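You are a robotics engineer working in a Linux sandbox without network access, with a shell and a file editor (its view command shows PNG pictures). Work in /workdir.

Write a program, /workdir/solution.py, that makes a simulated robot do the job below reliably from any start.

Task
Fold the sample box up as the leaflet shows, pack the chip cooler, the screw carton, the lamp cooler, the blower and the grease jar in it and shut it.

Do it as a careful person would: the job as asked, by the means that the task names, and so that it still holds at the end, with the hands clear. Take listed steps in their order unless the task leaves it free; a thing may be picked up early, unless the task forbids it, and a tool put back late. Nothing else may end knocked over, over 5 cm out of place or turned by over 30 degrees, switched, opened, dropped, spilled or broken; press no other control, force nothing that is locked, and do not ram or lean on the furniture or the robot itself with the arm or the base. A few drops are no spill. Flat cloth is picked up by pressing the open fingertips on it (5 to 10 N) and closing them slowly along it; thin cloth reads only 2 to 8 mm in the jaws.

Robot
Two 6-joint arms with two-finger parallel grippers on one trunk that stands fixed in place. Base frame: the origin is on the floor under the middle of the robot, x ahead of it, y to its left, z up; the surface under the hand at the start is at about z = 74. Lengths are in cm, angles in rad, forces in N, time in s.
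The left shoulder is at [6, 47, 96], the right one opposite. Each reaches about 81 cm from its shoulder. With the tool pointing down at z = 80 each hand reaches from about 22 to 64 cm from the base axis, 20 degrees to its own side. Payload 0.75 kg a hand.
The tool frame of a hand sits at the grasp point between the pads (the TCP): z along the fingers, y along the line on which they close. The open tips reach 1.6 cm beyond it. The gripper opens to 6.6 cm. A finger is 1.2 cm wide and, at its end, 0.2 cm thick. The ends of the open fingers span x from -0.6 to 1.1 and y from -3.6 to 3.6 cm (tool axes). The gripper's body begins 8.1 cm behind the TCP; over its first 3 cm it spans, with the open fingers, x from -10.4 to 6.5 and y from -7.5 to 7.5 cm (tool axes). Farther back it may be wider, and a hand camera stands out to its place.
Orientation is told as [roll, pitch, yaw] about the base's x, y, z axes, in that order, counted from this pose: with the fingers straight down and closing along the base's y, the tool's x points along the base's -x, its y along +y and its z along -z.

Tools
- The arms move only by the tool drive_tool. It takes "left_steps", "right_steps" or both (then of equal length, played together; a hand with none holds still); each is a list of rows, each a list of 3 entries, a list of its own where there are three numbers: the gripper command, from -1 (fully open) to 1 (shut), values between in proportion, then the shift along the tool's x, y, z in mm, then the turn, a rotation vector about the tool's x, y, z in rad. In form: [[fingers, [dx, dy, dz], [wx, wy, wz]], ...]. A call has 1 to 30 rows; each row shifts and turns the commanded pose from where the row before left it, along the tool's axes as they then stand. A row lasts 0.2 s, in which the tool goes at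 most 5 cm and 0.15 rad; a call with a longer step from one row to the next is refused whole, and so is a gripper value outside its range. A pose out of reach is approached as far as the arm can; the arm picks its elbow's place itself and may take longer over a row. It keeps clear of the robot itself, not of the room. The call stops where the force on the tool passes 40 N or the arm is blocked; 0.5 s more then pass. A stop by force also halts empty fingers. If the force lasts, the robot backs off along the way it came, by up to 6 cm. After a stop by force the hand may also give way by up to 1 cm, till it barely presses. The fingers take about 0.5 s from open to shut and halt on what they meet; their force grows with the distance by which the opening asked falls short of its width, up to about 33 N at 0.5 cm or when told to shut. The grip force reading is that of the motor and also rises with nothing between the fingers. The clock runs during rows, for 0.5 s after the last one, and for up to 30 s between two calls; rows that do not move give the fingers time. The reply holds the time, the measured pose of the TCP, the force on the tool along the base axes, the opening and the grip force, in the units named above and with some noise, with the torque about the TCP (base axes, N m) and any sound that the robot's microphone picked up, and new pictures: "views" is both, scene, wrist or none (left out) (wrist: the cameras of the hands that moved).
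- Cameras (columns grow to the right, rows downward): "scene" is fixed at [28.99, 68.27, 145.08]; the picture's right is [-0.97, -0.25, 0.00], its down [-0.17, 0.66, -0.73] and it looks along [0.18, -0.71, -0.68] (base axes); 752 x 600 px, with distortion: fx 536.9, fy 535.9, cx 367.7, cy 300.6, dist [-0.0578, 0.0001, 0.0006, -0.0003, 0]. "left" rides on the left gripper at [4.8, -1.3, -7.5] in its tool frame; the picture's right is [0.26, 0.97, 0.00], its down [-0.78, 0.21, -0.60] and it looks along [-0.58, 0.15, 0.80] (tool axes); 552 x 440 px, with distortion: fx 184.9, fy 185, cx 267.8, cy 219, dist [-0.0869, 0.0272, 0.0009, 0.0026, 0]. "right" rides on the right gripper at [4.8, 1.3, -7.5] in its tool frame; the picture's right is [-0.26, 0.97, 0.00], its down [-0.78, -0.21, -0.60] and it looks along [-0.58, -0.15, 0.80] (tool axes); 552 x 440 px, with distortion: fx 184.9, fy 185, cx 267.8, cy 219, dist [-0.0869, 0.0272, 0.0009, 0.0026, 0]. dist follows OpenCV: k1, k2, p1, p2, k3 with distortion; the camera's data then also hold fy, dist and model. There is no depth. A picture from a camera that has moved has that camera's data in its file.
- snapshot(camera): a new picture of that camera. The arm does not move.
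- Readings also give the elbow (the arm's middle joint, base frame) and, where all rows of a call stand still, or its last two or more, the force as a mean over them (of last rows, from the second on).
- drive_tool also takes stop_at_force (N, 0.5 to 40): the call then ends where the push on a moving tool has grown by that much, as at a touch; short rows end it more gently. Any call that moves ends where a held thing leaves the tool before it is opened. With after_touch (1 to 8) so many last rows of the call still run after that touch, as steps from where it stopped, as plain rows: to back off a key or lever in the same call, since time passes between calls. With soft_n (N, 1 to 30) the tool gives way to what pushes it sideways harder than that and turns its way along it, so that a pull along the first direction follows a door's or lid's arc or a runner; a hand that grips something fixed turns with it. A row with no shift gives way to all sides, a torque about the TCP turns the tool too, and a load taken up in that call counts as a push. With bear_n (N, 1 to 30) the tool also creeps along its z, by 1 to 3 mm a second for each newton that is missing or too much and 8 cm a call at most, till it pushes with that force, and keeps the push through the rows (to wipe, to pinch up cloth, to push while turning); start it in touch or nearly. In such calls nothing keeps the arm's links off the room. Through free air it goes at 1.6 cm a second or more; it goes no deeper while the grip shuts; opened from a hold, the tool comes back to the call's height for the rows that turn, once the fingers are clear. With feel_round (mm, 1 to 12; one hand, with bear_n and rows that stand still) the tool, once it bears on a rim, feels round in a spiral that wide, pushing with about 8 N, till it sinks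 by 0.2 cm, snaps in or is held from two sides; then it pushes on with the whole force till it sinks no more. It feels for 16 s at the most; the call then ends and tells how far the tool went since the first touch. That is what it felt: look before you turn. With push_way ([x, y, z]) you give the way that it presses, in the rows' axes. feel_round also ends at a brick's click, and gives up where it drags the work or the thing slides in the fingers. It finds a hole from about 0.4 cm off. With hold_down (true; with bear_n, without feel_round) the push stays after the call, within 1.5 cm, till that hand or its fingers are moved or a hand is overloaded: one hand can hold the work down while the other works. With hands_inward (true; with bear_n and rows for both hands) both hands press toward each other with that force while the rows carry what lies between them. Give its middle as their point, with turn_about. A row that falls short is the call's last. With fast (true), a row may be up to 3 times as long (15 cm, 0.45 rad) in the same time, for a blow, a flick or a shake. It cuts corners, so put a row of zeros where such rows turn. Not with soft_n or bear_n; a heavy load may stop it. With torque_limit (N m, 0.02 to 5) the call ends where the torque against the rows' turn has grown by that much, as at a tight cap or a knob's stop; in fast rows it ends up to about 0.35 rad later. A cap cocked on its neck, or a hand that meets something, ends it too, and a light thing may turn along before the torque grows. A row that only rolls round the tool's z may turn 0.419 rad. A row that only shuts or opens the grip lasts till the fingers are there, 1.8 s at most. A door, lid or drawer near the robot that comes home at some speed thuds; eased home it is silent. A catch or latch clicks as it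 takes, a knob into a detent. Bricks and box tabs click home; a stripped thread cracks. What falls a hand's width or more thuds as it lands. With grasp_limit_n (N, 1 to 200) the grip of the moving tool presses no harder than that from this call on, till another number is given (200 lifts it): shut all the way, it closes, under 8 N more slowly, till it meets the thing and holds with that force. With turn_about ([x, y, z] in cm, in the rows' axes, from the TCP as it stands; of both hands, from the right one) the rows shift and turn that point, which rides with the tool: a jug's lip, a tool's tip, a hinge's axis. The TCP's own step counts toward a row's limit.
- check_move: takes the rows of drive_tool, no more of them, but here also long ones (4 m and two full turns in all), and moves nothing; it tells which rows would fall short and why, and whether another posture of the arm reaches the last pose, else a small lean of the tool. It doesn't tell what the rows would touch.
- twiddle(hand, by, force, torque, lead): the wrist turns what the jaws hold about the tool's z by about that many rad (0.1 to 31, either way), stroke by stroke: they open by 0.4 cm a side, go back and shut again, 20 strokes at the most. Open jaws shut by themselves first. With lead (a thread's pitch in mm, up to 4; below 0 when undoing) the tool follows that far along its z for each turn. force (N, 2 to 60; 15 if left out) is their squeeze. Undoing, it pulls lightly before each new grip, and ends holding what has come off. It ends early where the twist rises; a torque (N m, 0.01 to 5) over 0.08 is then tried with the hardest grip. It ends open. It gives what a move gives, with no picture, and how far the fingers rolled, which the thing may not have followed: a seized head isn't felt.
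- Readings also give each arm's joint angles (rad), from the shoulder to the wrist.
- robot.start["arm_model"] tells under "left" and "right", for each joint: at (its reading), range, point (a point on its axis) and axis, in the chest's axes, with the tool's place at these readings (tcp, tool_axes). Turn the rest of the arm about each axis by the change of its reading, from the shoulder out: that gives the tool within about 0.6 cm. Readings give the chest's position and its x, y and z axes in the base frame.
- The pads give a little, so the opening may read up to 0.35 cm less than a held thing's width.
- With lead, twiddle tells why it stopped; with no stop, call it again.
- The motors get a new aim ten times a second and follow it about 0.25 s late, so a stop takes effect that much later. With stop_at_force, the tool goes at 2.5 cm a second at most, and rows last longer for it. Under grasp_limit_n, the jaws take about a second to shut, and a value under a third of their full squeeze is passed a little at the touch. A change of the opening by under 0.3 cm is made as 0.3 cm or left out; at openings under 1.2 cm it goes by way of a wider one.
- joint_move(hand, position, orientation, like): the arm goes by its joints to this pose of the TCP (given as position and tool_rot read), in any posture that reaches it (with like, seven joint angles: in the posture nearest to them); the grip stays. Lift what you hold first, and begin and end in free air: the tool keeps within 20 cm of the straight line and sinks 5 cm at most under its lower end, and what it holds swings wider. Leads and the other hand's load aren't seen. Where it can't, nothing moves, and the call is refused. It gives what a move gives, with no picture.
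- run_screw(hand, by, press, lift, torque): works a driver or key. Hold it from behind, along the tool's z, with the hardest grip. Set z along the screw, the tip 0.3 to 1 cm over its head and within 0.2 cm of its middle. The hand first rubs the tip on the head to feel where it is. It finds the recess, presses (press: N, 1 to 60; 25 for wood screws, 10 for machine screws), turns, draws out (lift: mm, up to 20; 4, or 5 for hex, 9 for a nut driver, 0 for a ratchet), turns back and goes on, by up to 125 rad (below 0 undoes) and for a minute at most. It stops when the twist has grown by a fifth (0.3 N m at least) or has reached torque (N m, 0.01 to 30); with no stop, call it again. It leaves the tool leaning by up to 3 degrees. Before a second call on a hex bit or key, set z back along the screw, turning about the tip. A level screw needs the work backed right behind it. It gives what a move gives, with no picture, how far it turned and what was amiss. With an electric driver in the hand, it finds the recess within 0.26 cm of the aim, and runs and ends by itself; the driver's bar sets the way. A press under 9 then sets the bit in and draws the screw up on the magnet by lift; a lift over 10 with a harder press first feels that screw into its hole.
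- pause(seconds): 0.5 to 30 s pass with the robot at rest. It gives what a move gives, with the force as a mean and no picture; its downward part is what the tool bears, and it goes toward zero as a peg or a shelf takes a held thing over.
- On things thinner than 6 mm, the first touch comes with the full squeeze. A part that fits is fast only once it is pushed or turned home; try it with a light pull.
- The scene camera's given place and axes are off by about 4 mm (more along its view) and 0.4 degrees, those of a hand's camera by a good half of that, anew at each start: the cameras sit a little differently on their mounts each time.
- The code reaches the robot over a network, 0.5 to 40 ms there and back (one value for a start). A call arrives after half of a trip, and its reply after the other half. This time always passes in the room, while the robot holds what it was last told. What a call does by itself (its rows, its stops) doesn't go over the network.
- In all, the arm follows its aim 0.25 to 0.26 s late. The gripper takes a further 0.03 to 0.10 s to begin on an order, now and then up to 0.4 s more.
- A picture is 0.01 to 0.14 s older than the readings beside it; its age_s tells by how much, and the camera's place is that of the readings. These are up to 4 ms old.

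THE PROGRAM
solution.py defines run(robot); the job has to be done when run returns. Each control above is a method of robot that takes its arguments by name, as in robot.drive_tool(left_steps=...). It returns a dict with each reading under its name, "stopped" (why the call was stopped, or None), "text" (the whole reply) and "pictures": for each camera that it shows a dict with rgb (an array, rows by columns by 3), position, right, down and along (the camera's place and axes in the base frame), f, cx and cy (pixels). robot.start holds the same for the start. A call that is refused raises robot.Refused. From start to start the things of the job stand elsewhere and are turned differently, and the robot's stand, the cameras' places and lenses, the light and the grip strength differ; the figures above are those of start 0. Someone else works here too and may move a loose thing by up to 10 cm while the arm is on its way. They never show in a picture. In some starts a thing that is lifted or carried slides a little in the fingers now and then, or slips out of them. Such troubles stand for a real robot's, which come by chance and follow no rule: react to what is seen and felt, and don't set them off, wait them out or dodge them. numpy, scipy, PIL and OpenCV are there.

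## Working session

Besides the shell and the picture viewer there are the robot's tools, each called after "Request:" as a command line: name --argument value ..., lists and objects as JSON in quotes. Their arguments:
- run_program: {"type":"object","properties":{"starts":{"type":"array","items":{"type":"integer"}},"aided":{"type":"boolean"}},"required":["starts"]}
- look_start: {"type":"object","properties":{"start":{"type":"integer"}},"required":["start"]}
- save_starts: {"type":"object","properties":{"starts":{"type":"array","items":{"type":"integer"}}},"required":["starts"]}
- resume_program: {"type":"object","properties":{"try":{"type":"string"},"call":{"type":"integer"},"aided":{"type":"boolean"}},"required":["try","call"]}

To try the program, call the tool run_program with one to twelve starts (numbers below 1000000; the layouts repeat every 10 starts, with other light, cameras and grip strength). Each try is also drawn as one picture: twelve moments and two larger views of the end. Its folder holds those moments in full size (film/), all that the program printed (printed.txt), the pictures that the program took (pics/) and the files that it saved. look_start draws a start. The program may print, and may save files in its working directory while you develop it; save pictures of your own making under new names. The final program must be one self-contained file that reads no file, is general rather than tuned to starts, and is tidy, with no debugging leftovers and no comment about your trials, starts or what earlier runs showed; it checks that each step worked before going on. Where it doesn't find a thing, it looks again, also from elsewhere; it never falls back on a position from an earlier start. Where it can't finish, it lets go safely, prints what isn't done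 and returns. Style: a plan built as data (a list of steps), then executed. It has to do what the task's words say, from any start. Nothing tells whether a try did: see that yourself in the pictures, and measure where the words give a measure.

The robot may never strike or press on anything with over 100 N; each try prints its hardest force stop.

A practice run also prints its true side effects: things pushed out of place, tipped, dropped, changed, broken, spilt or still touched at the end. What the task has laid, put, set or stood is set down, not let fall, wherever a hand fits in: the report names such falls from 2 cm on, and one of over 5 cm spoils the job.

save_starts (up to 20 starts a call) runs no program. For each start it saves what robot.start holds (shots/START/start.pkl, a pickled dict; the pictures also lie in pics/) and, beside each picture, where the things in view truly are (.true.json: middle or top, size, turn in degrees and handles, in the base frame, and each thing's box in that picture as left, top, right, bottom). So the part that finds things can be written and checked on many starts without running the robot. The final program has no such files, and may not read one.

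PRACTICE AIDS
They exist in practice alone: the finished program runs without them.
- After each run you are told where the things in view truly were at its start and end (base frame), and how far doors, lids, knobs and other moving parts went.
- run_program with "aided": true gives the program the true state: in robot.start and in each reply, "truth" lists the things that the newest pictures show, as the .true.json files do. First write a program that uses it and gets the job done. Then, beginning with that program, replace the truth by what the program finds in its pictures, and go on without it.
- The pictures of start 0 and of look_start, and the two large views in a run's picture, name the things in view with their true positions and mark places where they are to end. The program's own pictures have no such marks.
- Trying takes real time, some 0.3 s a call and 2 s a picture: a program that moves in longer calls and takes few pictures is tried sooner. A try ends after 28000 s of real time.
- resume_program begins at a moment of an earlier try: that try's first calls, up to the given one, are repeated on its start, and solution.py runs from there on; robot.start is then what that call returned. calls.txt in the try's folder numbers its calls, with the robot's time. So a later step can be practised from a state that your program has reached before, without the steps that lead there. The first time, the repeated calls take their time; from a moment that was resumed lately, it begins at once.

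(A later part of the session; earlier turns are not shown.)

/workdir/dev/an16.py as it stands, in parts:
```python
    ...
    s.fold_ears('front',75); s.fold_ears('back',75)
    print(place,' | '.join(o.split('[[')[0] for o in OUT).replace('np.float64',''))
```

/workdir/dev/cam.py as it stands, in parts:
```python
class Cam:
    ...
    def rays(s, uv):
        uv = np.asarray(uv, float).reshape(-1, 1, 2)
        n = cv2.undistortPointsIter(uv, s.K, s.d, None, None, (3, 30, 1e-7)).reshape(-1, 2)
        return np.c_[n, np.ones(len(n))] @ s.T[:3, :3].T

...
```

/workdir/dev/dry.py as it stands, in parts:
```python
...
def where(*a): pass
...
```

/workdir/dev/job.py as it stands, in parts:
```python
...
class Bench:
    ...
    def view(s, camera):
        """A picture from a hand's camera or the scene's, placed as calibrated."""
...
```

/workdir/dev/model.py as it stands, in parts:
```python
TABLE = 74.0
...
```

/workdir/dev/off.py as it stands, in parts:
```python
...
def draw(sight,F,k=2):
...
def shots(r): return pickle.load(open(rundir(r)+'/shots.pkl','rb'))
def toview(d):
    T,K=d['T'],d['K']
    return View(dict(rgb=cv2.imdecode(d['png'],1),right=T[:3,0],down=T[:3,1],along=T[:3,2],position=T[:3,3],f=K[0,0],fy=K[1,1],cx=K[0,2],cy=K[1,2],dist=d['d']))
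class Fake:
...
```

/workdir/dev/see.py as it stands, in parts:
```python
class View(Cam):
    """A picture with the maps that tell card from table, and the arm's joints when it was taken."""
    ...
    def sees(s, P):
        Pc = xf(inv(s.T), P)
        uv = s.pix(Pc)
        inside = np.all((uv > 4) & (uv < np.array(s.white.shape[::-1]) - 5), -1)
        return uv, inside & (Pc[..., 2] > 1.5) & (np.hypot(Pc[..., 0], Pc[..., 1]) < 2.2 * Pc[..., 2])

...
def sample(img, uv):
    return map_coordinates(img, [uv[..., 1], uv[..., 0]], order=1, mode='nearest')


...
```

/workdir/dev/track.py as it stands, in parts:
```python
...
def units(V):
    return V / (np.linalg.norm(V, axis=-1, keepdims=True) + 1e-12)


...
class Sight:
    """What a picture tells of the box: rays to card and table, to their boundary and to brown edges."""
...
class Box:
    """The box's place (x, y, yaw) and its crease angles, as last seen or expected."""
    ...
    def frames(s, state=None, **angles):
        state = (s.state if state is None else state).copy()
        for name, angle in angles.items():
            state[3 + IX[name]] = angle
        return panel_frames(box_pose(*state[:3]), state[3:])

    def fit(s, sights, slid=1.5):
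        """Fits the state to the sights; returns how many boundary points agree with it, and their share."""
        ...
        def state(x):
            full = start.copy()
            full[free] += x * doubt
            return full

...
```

```bash
cd /workdir/dev; W=170 ./n 090_start6 | sed -n '/== 5/,$p' | grep -E 'look|take|took|over'; W=170 ./n 090_start5 | sed -n '/== 2/,$p' | grep -E 'look|take|took'
```

```text
196 look#9 355 0.77 x2 [39.3 21. 3.1] n82 f24 | d[0.4 -0.1 0.1] n72 f24 fF1 fW1
207 over [-0.3 0.7] [0.1 1.] gap0.47 g3.9 F[5. -4. 2.] n71 f112 fF1 fW1 [39.3 20.9 5.] 
210 look#10 258 0.62 [37.8 20.7 3.4] n79 f40 | d[-0.5 -0.2 -0.6] n71 f54 fF1 fW1
212 look#11 282 0.61 [37.7 20.7 3.3] n80 f39 | d[-0.6 -0.2 -0.7] n71 f54 fF1 fW1
222 over [-0.3 0.2] [-0. 0.3] gap0.25 g25.2 F[9. -6. -3.] n71 f114 fW1 [37.5 20.9 4.] 
225 look#12 305 0.73 [36.4 20.7 3.2] n80 f47 | d[-0.4 -0.2 -0.8] n71 f58 fW1
225 take ('far', 0, -1, -12) 0.2
234 look#13 330 0.60 x10 [36.3 21.4 3.1] n80 f51 | d[-0.5 0.5 -0.9] n71 f58 fW1
241 took l tip[10. -0. 2.1] err[-0.5 -0. 0.1] gap0.31 g25.1 F[0. 2. 13.] n71 f73 fW1 [35.3 21. 2.] 
246 look#14 362 0.56 x10 [38.3 21.1 2.2] n81 f51 | d[-0.5 0.4 -0.8] n71 f58 fW1
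246 take ('far', 2, 1, 0) 3.7
257 look#15 317 0.63 [38.3 20.5 2.2] n81 f46 | d[-0.5 -0.2 -0.8] n71 f58 fW1
262 took l tip[10.6 2. 2.7] err[-0.2 -0. 0.] gap0.34 g24.8 F[-12. 6. 8.] n71 f66 fW1 [37.3 20.8 2.] 
265 over l tip[8.1 2. 2.] err[0.2 0. 0.4] gap0.28 g24.8 F[5. -4. 5.] n70 f138 fF-4 fB-4 fW1 [38.3 20.8 3.] 
271 look#16 298 0.68 [37.6 20.7 2.] n80 f59 | d[-0.7 -0.2 -0.] n70 f72 fW1
271 take ('far', -2, 1, 0) 3.4
273 look#17 305 0.66 [37.6 20.7 2.2] n80 f59 | d[-0.7 -0.2 0.2] n70 f72 fW1
277 took l tip[10.2 -1.9 2.6] err[-0. 0.1 -0.1] gap0.25 g25.4 F[-4. 2. 8.] n70 f84 fW1 [37.2 21. 1.] 
281 over l tip[8.1 -1.9 1.8] err[0.2 0.1 0.3] gap0.28 g24.8 F[4. -3. 5.] n70 f139 fF-5 fB-5 fW1 [37.4 20.9 3.] 
287 look#18 296 0.67 [36.7 20.7 2.6] n80 f63 | d[-0.7 -0.3 -0.4] n70 f76 fB-1 fW1
287 take ('far', -2, 1, 0) 3.4
289 look#19 291 0.69 [36.8 20.8 2.7] n80 f63 | d[-0.6 -0.2 -0.3] n70 f76 fB-1 fW1
294 took l tip[10.1 -1.9 2.5] err[-0.1 0.1 -0.2] gap0.22 g25.1 F[-4. 2. 6.] n70 f87 fB-1 fW1 [36.4 21.1 2.] 
297 over l tip[8.2 -2. 1.8] err[0.3 -0. 0.4] gap0.34 g24.8 F[4. -1. 11.] n70 f140 fF-10 fB-10 fW1 [36.5 20.9 4.] 
304 look#20 273 0.65 [36.4 20.8 3.] n80 f72 | d[-0.2 -0.3 -0.] n70 f79 fB-1 fW1
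103 == 2 take_blank ((41, 9, -22), (44, 21, 4))
113 look#0 455 0.89 [44.8 5.6 -0.3] | d[0.5 0.1 0.7] 
117 look#1 480 0.85 [44.8 5.6 -0.3] | d[0.5 0.1 0.7] 
132 look#2 479 0.84 [44.8 5.6 -0.5] n9 | d[0.4 0.1 0.5] n10
133 look#3 448 0.81 [44.8 5.6 -0.6] n10 | d[0.4 0.1 0.4] n10
150 look#4 403 0.81 [45. 5.3 -0.] n74 f7 | d[0.5 0.1 -0.] n70 f10
156 look#5 449 0.76 [41. 9.6 -21.5] n74 f10 | d[0.4 0.1 0.5] n72 f10
170 look#6 454 0.77 [41.1 9.3 -21.] n75 f27 | d[0.5 0.1 -0.] n72 f24 fF1 F2 K-2
177 look#7 182 0.94 [44. 20.2 2.1] n73 f26 | d[0.5 -0.1 0.1] n72 f24 fF1 F2 K-2
188 look#8 471 0.95 [38.9 21.5 2.7] n72 f25 | d[0.3 0.1 0.7] n72 f24 fF1
191 look#9 459 1.00 [39. 21.4 2.7] n72 f23 | d[0.4 0. 0.7] n72 f24 fF1 fW1
204 look#10 353 1.00 [38.4 21.3 3.1] n71 f59 | d[0.3 0. 0.1] n71 f59 fF1 fW1
204 take ('far', -2, 1, 0) 3.3
206 look#11 382 0.95 [38.4 21.3 3.1] n71 f59 | d[0.3 0. 0.1] n71 f59 fF1 fW1
210 took l tip[9.6 -1.8 2.4] err[-0.6 0.2 -0.3] gap0.78 g22.3 F[-11. 6. 10.] n71 f69 fW1 [36.4 21.5 1.] 
219 look#12 396 0.94 [38.6 21.2 3.3] n71 f73 | d[0.5 0.1 0.3] n71 f72 fF-1 fB-1 fW1
```

```bash
cd /workdir/dev; W=170 ./n 090_start6 | grep -E 'look' | head -9; cat show.py; cat off.py; python3 show.py 090_start6 8 16
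```

```text
114 look#0 349 0.78 [46.2 6.5 -11.5] | d[0.2 -0.2 -0.5] 
118 look#1 389 0.89 [46.3 6.5 -11.7] | d[0.3 -0.2 -0.7] 
134 look#2 350 0.85 [46.3 6.6 -12.2] n15 | d[0.1 -0.2 -0.2] n12
136 look#3 381 0.87 [46.4 6.6 -12.3] n15 | d[0.2 -0.2 -0.3] n12
153 look#4 306 0.76 [46.6 6.7 -12.] n72 f8 | d[0.3 0.2 0.] n70 f10 fF1
158 look#5 405 0.73 [40.9 9. -20.8] n72 f10 | d[0.2 -0.2 0.2] n72 f10 fF1
173 look#6 374 0.69 [41.1 9. -20.8] n72 f27 | d[0.3 -0.2 -0.8] n72 f24 fF1 F2 K-2
179 look#7 85 0.73 x10 [43.8 20.8 2.1] n72 f27 | d[0.3 -0. -0.9] n72 f24 fF1 F2 K-2
193 look#8 372 0.62 [38.3 20.8 2.9] n82 f31 | d[-0.6 -0.3 -0.1] n72 f24 fF1
from off import *
S=shots(sys.argv[1]); ims=[]
for k in sys.argv[2:]:
    d=S[int(k)]; b=Box(d['state'][:3]); b.state=d['state']
    ims+=[draw(Sight(toview(v)),b.frames()) for v in d['views']]
sheet(ims)
import os
HERE=os.path.dirname(os.path.abspath(__file__))
for f in open(HERE+'/parts.txt').read().split(): exec(compile(open(HERE+'/'+f+'.py').read(),f+'.py','exec'))
import pickle,time,json,sys,glob
from PIL import Image
np.set_printoptions(linewidth=200,suppress=True,precision=2)
def note(*a): print(*a)
def draw(sight,F,k=2):
    v=sight.view; im=cv2.resize(v.rgb,None,fx=k,fy=k,interpolation=cv2.INTER_CUBIC)
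    def dots(uv,c):
        for p in uv:
            if np.all(np.abs(p)<3000): cv2.circle(im,(int((p[0]+.5)*k),int((p[1]+.5)*k)),1,c,-1)
    for i,P in enumerate(OUTLINES):
        Q=np.array([[*(a+(b-a)*t),0] for a,b in sides_of(P)[:len(P)] for t in np.linspace(0,1,14)]); uv,ok=v.sees(xf(F[i],Q)); dots(uv[ok],(255,0,255))
    m=np.abs(sight.misses(F))<2; n=len(sight.edge)
    e=v.proj(sight.eye+sight.edge*20); dots(e[m[:n]],(0,0,255)); dots(e[~m[:n]],(255,0,0))
    b=v.proj(sight.eye+sight.brown*20); dots(b[m[n:]],(0,255,255)); dots(b[~m[n:]],(255,255,0))
    return im
def sheet(ims,out='/tmp/m.png',cols=2,w=700):
    h=int(w*.8); rows=(len(ims)+cols-1)//cols; M=np.zeros((rows*h,cols*w,3),np.uint8)
    for j,im in enumerate(ims): M[j//cols*h:j//cols*h+h,j%cols*w:j%cols*w+w]=cv2.resize(im,(w,h),interpolation=cv2.INTER_AREA)
    Image.fromarray(M).save(out)
def rundir(r): return glob.glob(f'{HERE}/../runs/{r}*')[0]
def shots(r): return pickle.load(open(rundir(r)+'/shots.pkl','rb'))
def toview(d):
    T,K=d['T'],d['K']
    return View(dict(rgb=cv2.imdecode(d['png'],1),right=T[:3,0],down=T[:3,1],along=T[:3,2],position=T[:3,3],f=K[0,0],fy=K[1,1],cx=K[0,2],cy=K[1,2],dist=d['d']))
class Fake:
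    def __init__(s,k=0): s.start=pickle.load(open(f'{HERE}/../shots/{k}/start.pkl','rb'))
```

View /tmp/m.png

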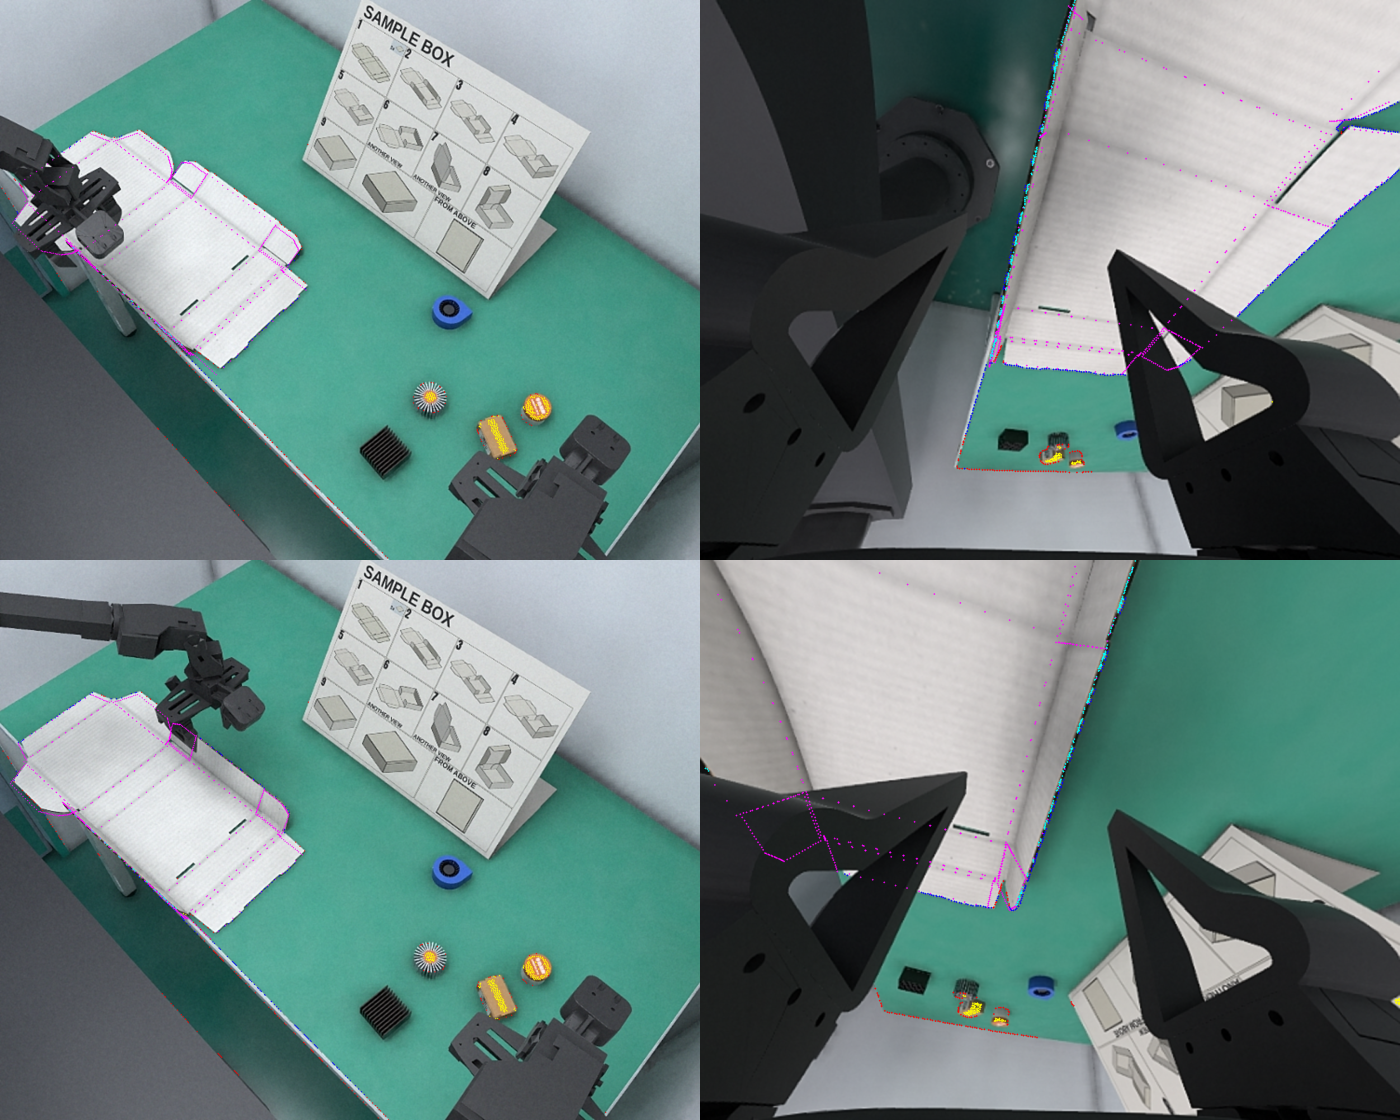

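```bash
cd /workdir/dev; cat cam.py see.py; cat > an19.py <<'EOF'
from off import *
S=shots(sys.argv[1])
for k in sys.argv[2:]:
    d=S[int(k)]; sights=[Sight(toview(v)) for v in d['views']]
    for use in ([0],[1],[0,1]):
        b=Box(np.array(d['truth'][0])); b.state[3:]=d['truth'][1]; b.doubt[4:6]=6
        r=b.fit([sights[i] for i in use],0.5)
        print(k,use,r[0],round(r[1],2),'d',b.state[:3]-d['truth'][0],b.state[4:6],d['truth'][1][1:3])
EOF
python3 an19.py 090_start6 1 8 16
```

```text
class Cam:
    def __init__(s, p):
        s.rgb = p.get('rgb')
        R = np.column_stack([p['right'], p['down'], p['along']])
        u, _, vt = np.linalg.svd(R)
        s.T = pose(u @ vt, p['position'])
        s.K = np.array([[p['f'], 0, p['cx']], [0, p.get('fy', p['f']), p['cy']], [0, 0, 1.0]])
        s.d = np.array(p.get('dist', np.zeros(5)), float)

    def pix(s, Pc):
        z = np.maximum(Pc[..., 2], 1e-3)
        x, y = Pc[..., 0] / z, Pc[..., 1] / z
        r2 = np.minimum(x * x + y * y, 6.0)
        k1, k2, p1, p2, k3 = s.d
        g = 1 + r2 * (k1 + r2 * (k2 + r2 * k3))
        return np.stack([s.K[0, 0] * (x * g + 2 * p1 * x * y + p2 * (r2 + 2 * x * x)) + s.K[0, 2],
                         s.K[1, 1] * (y * g + p1 * (r2 + 2 * y * y) + 2 * p2 * x * y) + s.K[1, 2]], -1)

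    def proj(s, P):
        return s.pix(xf(inv(s.T), P))

    def rays(s, uv):
        uv = np.asarray(uv, float).reshape(-1, 1, 2)
        n = cv2.undistortPointsIter(uv, s.K, s.d, None, None, (3, 30, 1e-7)).reshape(-1, 2)
        return np.c_[n, np.ones(len(n))] @ s.T[:3, :3].T

    def on_plane(s, uv, z):
        d = s.rays(uv)
        return s.T[:3, 3] + d * ((z - s.T[2, 3]) / d[:, 2])[:, None]
class View(Cam):
    """A picture with the maps that tell card from table, and the arm's joints when it was taken."""

    def __init__(s, p, arm=None):
        super().__init__(p)
        f = cv2.GaussianBlur(s.rgb.astype(np.float32), (0, 0), 0.7)
        s.white, s.light = f.min(2), f.max(2)
        s.green = np.clip(((f[..., 1] - f[..., 0]) / (f[..., 1] + 10) - 0.12) / 0.12, 0, 1) * np.clip((f[..., 1] - 25) / 15, 0, 1)
        s.card = np.clip((s.white - 70) / 50, 0, 1) * (1 - s.green) - s.green
        s.arm, s.given = arm, s.T.copy()
        if arm:
            s.q, s.gap, s.seat = arm.q.copy(), arm.gap, inv(arm.read) @ s.given

    def sees(s, P):
        Pc = xf(inv(s.T), P)
        uv = s.pix(Pc)
        inside = np.all((uv > 4) & (uv < np.array(s.white.shape[::-1]) - 5), -1)
        return uv, inside & (Pc[..., 2] > 1.5) & (np.hypot(Pc[..., 0], Pc[..., 1]) < 2.2 * Pc[..., 2])

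    def normals(s, P, along, out):
        """Pixels of edge points, and the edge's outward normal in the picture."""
        uv = s.proj(P)
        t = s.proj(P + 0.02 * along) - uv
        n = np.c_[t[:, 1], -t[:, 0]] / (np.linalg.norm(t, axis=1)[:, None] + 1e-9)
        return uv, n * np.sign(np.sum(n * (s.proj(P + 0.02 * out) - uv), 1))[:, None]


def sample(img, uv):
    return map_coordinates(img, [uv[..., 1], uv[..., 0]], order=1, mode='nearest')


def find_steps(img, uv, n, reach, gate=None):
    """Strongest fall of brightness along each normal: its pixel and its height."""
    t = np.arange(-reach - 1, reach + 1.1, 0.5)
    S = uv[:, None] + t[None, :, None] * n[:, None]
    v = sample(img, S)
    fall = v[:, :-4] - v[:, 4:]
    worth = fall if gate is None else fall * sample(gate, S[:, 2:-2] + 2.5 * n[:, None])
    k, i = np.clip(worth.argmax(1), 1, fall.shape[1] - 2), np.arange(len(uv))
    a, b, c = fall[i, k - 1], fall[i, k], fall[i, k + 1]
    off = t[2:-2][k] + 0.5 * np.clip((c - a) / (2 * (2 * b - a - c) + 1e-6), -1, 1)
    return uv + off[:, None] * n, worth[i, k]


CUT = EDGES[EDGES[:, 5] < 0]
FLAT = np.c_[CUT[:, 1:3], np.full(len(CUT), CARD / 2)]
FLAT_OUT = np.c_[CUT[:, 3:5], np.zeros(len(CUT))]
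FLAT_ALONG = np.cross([0, 0, 1.0], FLAT_OUT)


def blank_score(view, B, band):
    """How well a flat blank at B has card inside its outline and table outside."""
    total = 0
    for sign in (1, -1):
        uv, ok = view.sees(xf(B, FLAT - sign * band * FLAT_OUT))
        uv = np.rint(uv[ok]).astype(int)
        total += sign * view.card[uv[:, 1], uv[:, 0]].sum()
    return total


def find_blank(view):
    """The flat blank's place, searched for over the whole table."""
    best = []
    for yaw in range(-60, 61, 5):
        best += [(blank_score(view, box_pose(x, y, yaw), 1.5), x, y, yaw) for x in range(30, 62, 2) for y in range(-20, 26, 2)]
    p = np.array(max(best)[1:], float)
    steps = np.array(list(np.ndindex(5, 5, 5))) - 2.0
    for size in (0.6, 0.25):
        p = max(p + steps * size * [1, 1, 2.5], key=lambda c: blank_score(view, box_pose(*c), 1.5 * size))
    return p


def sight_blank(view, B, turn):
    """The camera's pose against the flat blank and the weight of that measurement, or None."""
    start, pivot = view.T.copy(), pose(np.eye(3), -view.seat[:3, :3].T @ view.seat[:3, 3] if view.arm else [0, 0, 0])
    steps = np.array(list(np.ndindex(7, 7, 7))) / 3 - 1
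    for size in (turn, turn / 3):
        T = view.T
        trials = [T @ pivot @ pose(rotv(w * size), [0, 0, 0]) @ inv(pivot) for w in steps]
        view.T = max(trials, key=lambda C: blank_score(view, T @ inv(C) @ B, 0.3 + 8 * size))
    P, along, out = xf(B, FLAT), FLAT_ALONG @ B[:3, :3].T, FLAT_OUT @ B[:3, :3].T
    for reach in (12, 8, 5, 3, 2):
        uv, n = view.normals(P, along, out)
        hit, height = find_steps(view.white, uv, n, reach, view.green)
        ok, T = (height > 30) & view.sees(P)[1], view.T
        if ok.sum() < 45:
            return None

        def residuals(x):
            miss = np.sum((view.pix(xf(inv(T @ nudge(x)), P[ok])) - hit[ok]) * n[ok], 1)
            return np.r_[miss, unnudge(inv(start) @ T @ nudge(x)) * [10, 10, 10, 0.5, 0.5, 0.5]]
        fit = least_squares(residuals, np.zeros(6), loss='cauchy', f_scale=max(0.5, reach / 5))
        view.T = T @ nudge(fit.x)
    if np.median(np.abs(fit.fun)) > 0.4:
        return None
    spread = np.linalg.inv(fit.jac.T @ fit.jac) + np.diag([0.001] * 3 + [0.03] * 3) ** 2
    return inv(B) @ view.T, np.linalg.cholesky(np.linalg.inv(spread)).T


def finger_outline(gap):
    """Points on the fingertips' outline as a hand's camera sees it, and the way it runs (tool frame)."""
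    P, along = [], []
    for side in (1, -1):
        a, b = np.array([-0.154, side * gap / 2, 1.6]), np.array([0.906, side * gap / 2, 1.6])
        for p, q in [(a + [-0.3, 0, -1.6], a), (a, b), (b, b + [0.2, side * 1.1, -1.6])]:
            P += [p + (q - p) * t for t in np.linspace(0.2, 0.8, 5)]
            along += [side * (q - p)] * 5
    return np.array(P), np.array(along)


def sight_fingers(views):
    """Where the open fingertips' outline lies in a hand's pictures: points, pixels and normals."""
    view, P, along = views[0], *finger_outline(OPEN)
    light = np.percentile([v.light for v in views], 75, axis=0)
    shift = np.zeros(3)
    for reach in (8, 5, 3, 2):
        def pixels(x, Q=P):
            return view.pix(xf(inv(view.seat), Q) - x)
        uv = pixels(shift)
        t = pixels(shift, P + 0.01 * along) - uv
        n = np.c_[-t[:, 1], t[:, 0]] / np.linalg.norm(t, axis=1)[:, None]
        hit, height = find_steps(light, uv, n, reach)
        ok = height > 20
        shift = least_squares(lambda x: np.r_[np.sum((pixels(x) - hit) * n, 1)[ok], x], shift, loss='soft_l1', f_scale=0.5).x
    return P[ok], hit[ok], n[ok]


def calibrate(arms, sights, fingers, place):
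    """Fits the blank's place and each arm's joint offsets, shift and camera mount to all sightings."""
    prior = np.array([0.015, 0.015, 0.015, 0.05, 0.05, 0.08, 0.4, 0.4, 0.15, 0.005, 0.005, 0.005, 0.25, 0.25, 0.35])

    def apply(x):
        for a, p in zip(arms, x[3:].reshape(-1, 15) * prior):
            a.offsets, a.shift, a.mount = p[:6], p[6:9], nudge(p[9:])
        return box_pose(*(place + x[:3]))

    def residuals(x):
        B, out = apply(x), [x[3:]]
        for view, C, weight in sights:
            if view.arm:
                out.append(weight @ unnudge(inv(B @ C) @ view.arm.true(view.q) @ view.seat @ view.arm.mount))
            else:
                out.append(unnudge(inv(view.given) @ B @ C) / [0.007, 0.007, 0.007, 0.4, 0.4, 0.7])
        for view, (P, hit, n) in fingers:
            out.append(np.sum((view.pix(xf(inv(view.seat @ view.arm.mount), P)) - hit) * n, 1) / 0.8)
        return np.concatenate(out)
    x = least_squares(residuals, np.zeros(3 + 15 * len(arms)), diff_step=None, x_scale=1.0).x
    x = least_squares(residuals, x, loss='soft_l1', f_scale=2.0).x
    apply(x)
    return place + x[:3]
1 [0] 123 0.75 d [ 0.19 -0.15 -0.56] [-0.31 -0.22] [-0. -0.]
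1 [1] 267 0.97 d [ 0.27 -0.3  -0.62] [-1.58 -1.47] [-0. -0.]
1 [0, 1] 389 0.89 d [ 0.28 -0.19 -0.69] [-1.34 -1.44] [-0. -0.]
8 [0] 145 0.54 d [-0.31 -0.14 -1.46] [80.76 24.08] [71.6 23.6]
8 [1] 308 0.88 d [-0.49 -0.28 -0.05] [81.37 29.76] [71.6 23.6]
8 [0, 1] 389 0.63 d [-0.51 -0.21 -0.46] [81.01 29.47] [71.6 23.6]
16 [0] 195 0.69 d [-0.41 -0.09 -0.95] [80.58 62.92] [70.5 71.9]
16 [1] 157 1.0 d [ 0.26 -0.04  0.17] [68.71 71.68] [70.5 71.9]
16 [0, 1] 308 0.7 d [-0.62 -0.13  0.18] [80.57 59.88] [70.5 71.9]
```

```bash
cd /workdir/dev; cat > an20.py <<'EOF'
from off import *
S=shots(sys.argv[1]); d=S[int(sys.argv[2])]; s=Sight(toview(d['views'][0]))
b=Box(np.array(d['truth'][0])+[.25,-.2,-.6]); b.state[3:]=d['truth'][1]
im=draw(s,b.frames(),4)[4*120:4*420,:4*350]
Image.fromarray(im).save('/tmp/m.png')
print(s.view.T)
EOF
python3 an20.py 090_start6 16
```

```text
[[  0.7   -0.61   0.38  13.17]
 [ -0.72  -0.59   0.37 -41.37]
 [  0.    -0.53  -0.85 166.92]
 [  0.     0.     0.     1.  ]]
```

View /tmp/m.png

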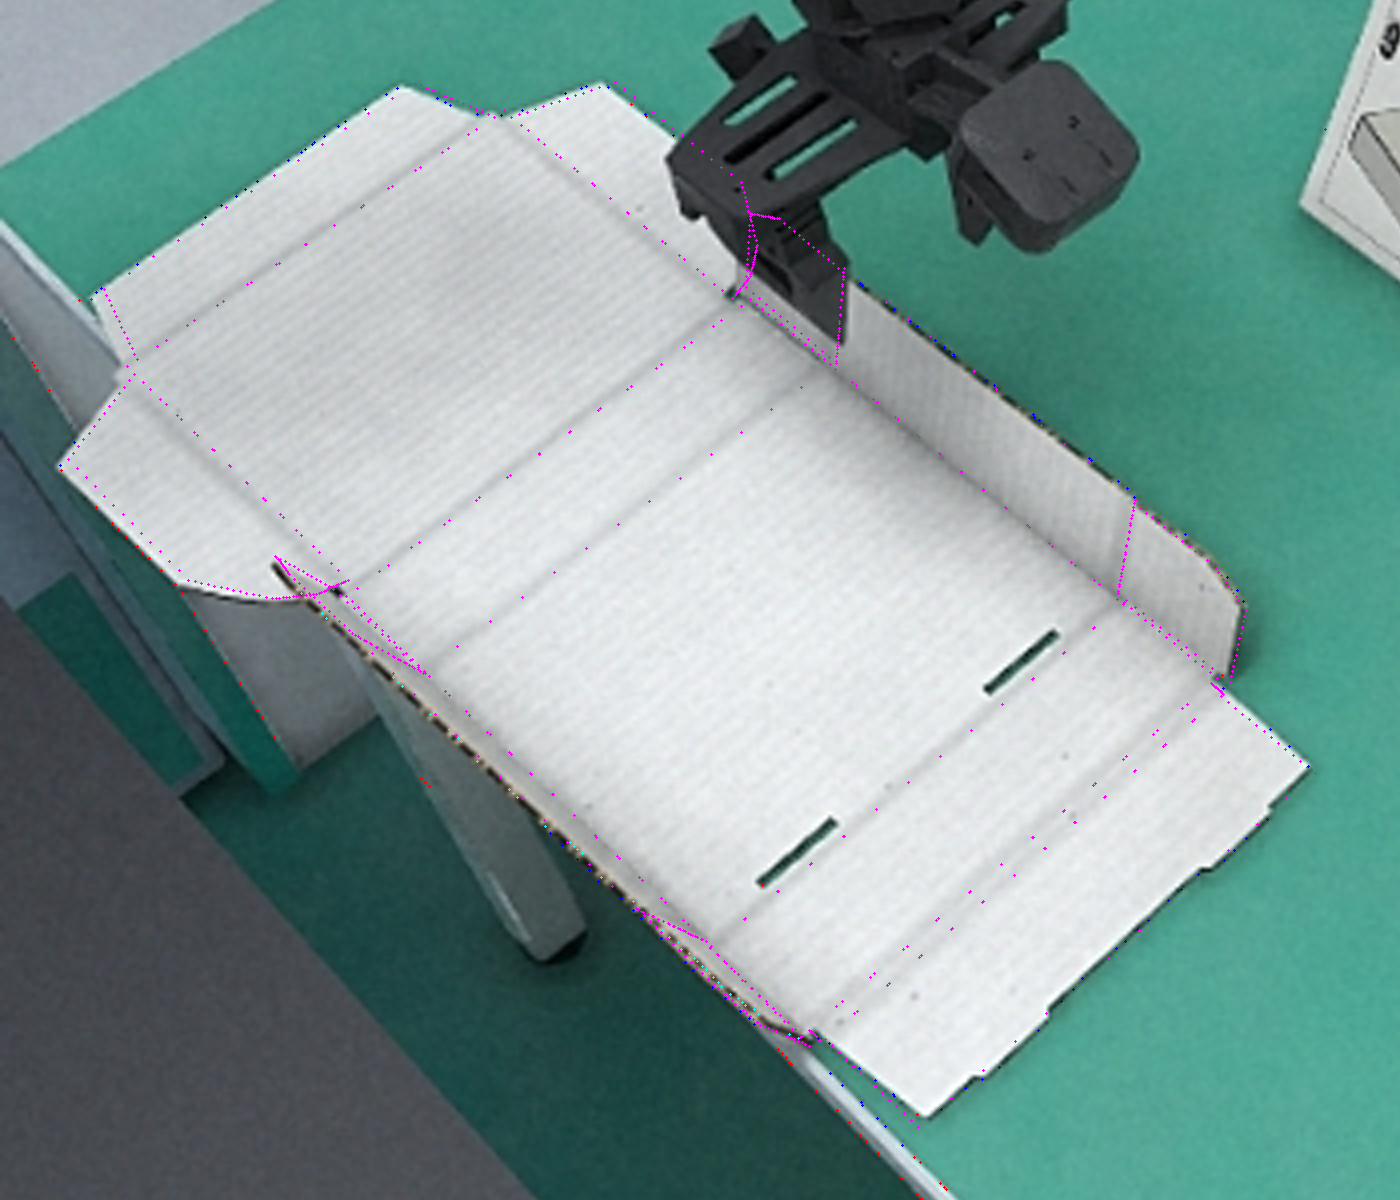

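```bash
cd /workdir/dev; cat > an21.py <<'EOF'
from off import *
for k in range(20):
    v=View(Fake(k).start['pictures']['scene']); out=[]
    for y in (-45,-25,45,55):
        xs=np.arange(40,15,-0.1); uv,ok=v.sees(np.c_[xs,np.full(len(xs),y),np.full(len(xs),74.)])
        g=sample(v.green,uv); w=sample(v.white,uv)
        i=np.flatnonzero((xs<33)&(g<0.5)&(w>120)&ok); out.append(round(xs[i[0]],1) if len(i) else None)
    print(k,out,np.round(v.T[:3,3]))
EOF
python3 an21.py | sed 's/np.float64//g'
```

```text
0 [(28.9), (28.9), None, None] [ 29.  68. 145.]
1 [(27.1), (27.3), (27.7), None] [ 22.  65. 149.]
2 [(29.4), (29.4), None, None] [ 28.  67. 145.]
3 [None, (28.2), (28.2), (28.2)] [  1. -44. 157.]
4 [(28.4), (28.3), (28.0), None] [ 31.  72. 147.]
5 [(27.7), (27.7), None, None] [ 31.  71. 145.]
6 [None, (28.4), (28.6), (28.6)] [ 13. -42. 167.]
7 [(20.6), None, None, None] [ 20.  64. 148.]
8 [None, (28.8), (29.1), (29.1)] [ -3. -40. 161.]
9 [None, (28.7), (28.2), None] [  0. -35. 163.]
10 [(27.6), (27.7), (27.9), None] [  8.  -9. 172.]
11 [(28.3), (28.2), (28.2), (28.1)] [  6. -35. 165.]
12 [(27.4), (27.4), None, None] [ 35.  65. 150.]
13 [None, (28.1), (28.2), None] [ 22.  62. 152.]
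14 [None, (27.2), (27.3), None] [ 35.  57. 162.]
15 [(28.2), (28.3), None, None] [  2.  67. 135.]
16 [(29.5), (29.4), None, None] [ 10.  47. 165.]
17 [None, None, None, None] [ 11.  67. 140.]
18 [(25.5), (28.1), None, None] [ 26.  67. 156.]
19 [(29.7), (29.5), None, None] [  4.  63. 193.]
```

```bash
cd /workdir/dev; cat > an22.py <<'EOF'
from off import *
import os
mode=sys.argv[1]; X=float(sys.argv[2])
def cast(s, uv):
    d = units(s.view.rays(uv)) if len(uv) else np.zeros((0, 3))
    P = s.eye + d * ((TABLE - s.eye[2]) / np.minimum(d[:, 2], -1e-3))[:, None]
    ok=(P[:, 0] > X) & (P[:, 0] < np.where(np.abs(P[:, 1]) < 24, 65, 72)) & (np.abs(P[:, 1]) < 61)
    if mode=='band' and len(uv):
        w=sample(cv2.dilate(s.view.white,np.ones((7,7),np.uint8)),np.asarray(uv,float)); top=np.percentile(s.view.white,97)
        ok|=(P[:,0]>10)&(P[:,0]<25)&((w>0.85*top)|(w<70))
    return d.astype(np.float32), ok
Sight.cast=cast
rng=np.random.default_rng(0); E=[]
for r in ['090_start6','090_start5','090_start8','088_start0','088_start2','088_start7','086_start1','086_start4','086_start9']:
    S=shots(r); off=np.mean([d['state'][:3]-d['truth'][0] for d in S[:2]],0); off[2]=0; e=[]
    for d in S[1::max(1,len(S)//9)]:
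        if len(d['views'])<2: continue
        b=Box(np.array(d['truth'][0])+off+rng.normal(0,1,3)*[.6,.6,1.5]); q=d['truth'][1]; b.state[3:]=q
        fr=np.flatnonzero(q>8); b.state[3+fr]+=rng.normal(0,4,len(fr)); b.doubt[3+fr]=8
        c,sh=b.fit([Sight(toview(v)) for v in d['views']],1.0)
        e.append([*np.abs(b.state[:3]-d['truth'][0]-off),np.abs(b.state[3:]-q)[1:3].max(),np.abs(b.state[3:]-q)[3:].max(),c,sh])
    e=np.array(e); E+=list(e); print(r,np.sqrt((e[:,:5]**2).mean(0)),e[:,5:].mean(0),e[:,5:].min(0))
E=np.array(E); print(mode,X,np.sqrt((E[:,:5]**2).mean(0)),E[:,:5].max(0))
EOF
(python3 an22.py cut 15 > /tmp/a.txt &  python3 an22.py cut 30.3 > /tmp/b.txt; wait); python3 an22.py band 30.3 > /tmp/c.txt; cat /tmp/a.txt /tmp/b.txt /tmp/c.txt
```

```text
090_start6 [0.46 0.06 0.57 8.14 0.  ] [350.     0.77] [274.     0.65]
090_start5 [0.1  0.04 0.45 1.8  0.  ] [433.64   0.88] [353.     0.72]
090_start8 [0.13 0.24 0.7  2.49 0.  ] [339.64   0.76] [167.     0.64]
088_start0 [0.05 0.18 0.33 1.07 0.  ] [409.4    0.92] [338.     0.77]
088_start2 [0.12 0.16 0.22 1.67 0.  ] [435.67   0.92] [414.    0.8]
088_start7 [0.06 0.02 0.35 1.46 0.  ] [426.18   0.95] [342.     0.83]
086_start1 [0.28 0.1  0.62 6.05 2.93] [441.27   0.84] [360.     0.74]
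086_start4 [0.09 0.04 0.45 1.07 4.55] [509.4    0.88] [380.     0.61]
086_start9 [0.37 0.07 0.55 6.64 6.84] [388.9    0.71] [249.     0.52]
cut 15.0 [0.22 0.13 0.49 4.09 2.82] [ 0.86  0.63  2.   14.56 14.51]
090_start6 [0.07 0.16 0.46 2.4  0.  ] [298.89   0.92] [240.     0.72]
090_start5 [0.1  0.04 0.45 1.9  0.  ] [357.82   0.93] [278.     0.72]
090_start8 [0.14 0.24 0.35 4.18 0.  ] [274.45   0.92] [141.     0.71]
088_start0 [0.06 0.17 0.33 1.31 0.  ] [326.07   0.93] [210.     0.68]
088_start2 [0.11 0.16 0.24 1.66 0.  ] [377.89   0.95] [223.     0.71]
088_start7 [0.06 0.02 0.37 1.52 0.  ] [381.64   0.97] [254.     0.83]
086_start1 [0.09 0.06 0.32 1.64 2.54] [326.    0.9] [240.     0.68]
086_start4 [0.08 0.04 0.47 1.54 4.5 ] [401.7    0.93] [191.     0.81]
086_start9 [0.07 0.18 0.4  1.78 6.61] [269.6    0.87] [131.     0.64]
cut 30.3 [0.09 0.14 0.38 2.14 2.71] [ 0.31  0.62  0.76  8.45 19.02]
090_start6 [0.07 0.12 0.45 2.45 0.  ] [307.44   0.93] [250.     0.73]
090_start5 [0.1  0.04 0.45 1.9  0.  ] [357.82   0.93] [278.     0.72]
090_start8 [0.14 0.24 0.32 3.7  0.  ] [276.73   0.92] [141.     0.71]
088_start0 [0.06 0.17 0.33 1.31 0.  ] [327.67   0.93] [212.     0.68]
088_start2 [0.11 0.16 0.24 1.68 0.  ] [379.11   0.95] [224.     0.71]
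088_start7 [0.07 0.02 0.37 1.53 0.  ] [386.64   0.97] [254.     0.83]
086_start1 [0.09 0.06 0.32 1.64 2.54] [330.55   0.9 ] [240.     0.68]
086_start4 [0.08 0.04 0.46 1.62 4.5 ] [402.5    0.93] [191.     0.81]
086_start9 [0.07 0.18 0.4  1.78 6.61] [270.3    0.87] [131.     0.64]
band 30.3 [0.09 0.14 0.38 2.05 2.71] [ 0.31  0.63  0.76  8.45 19.02]
```

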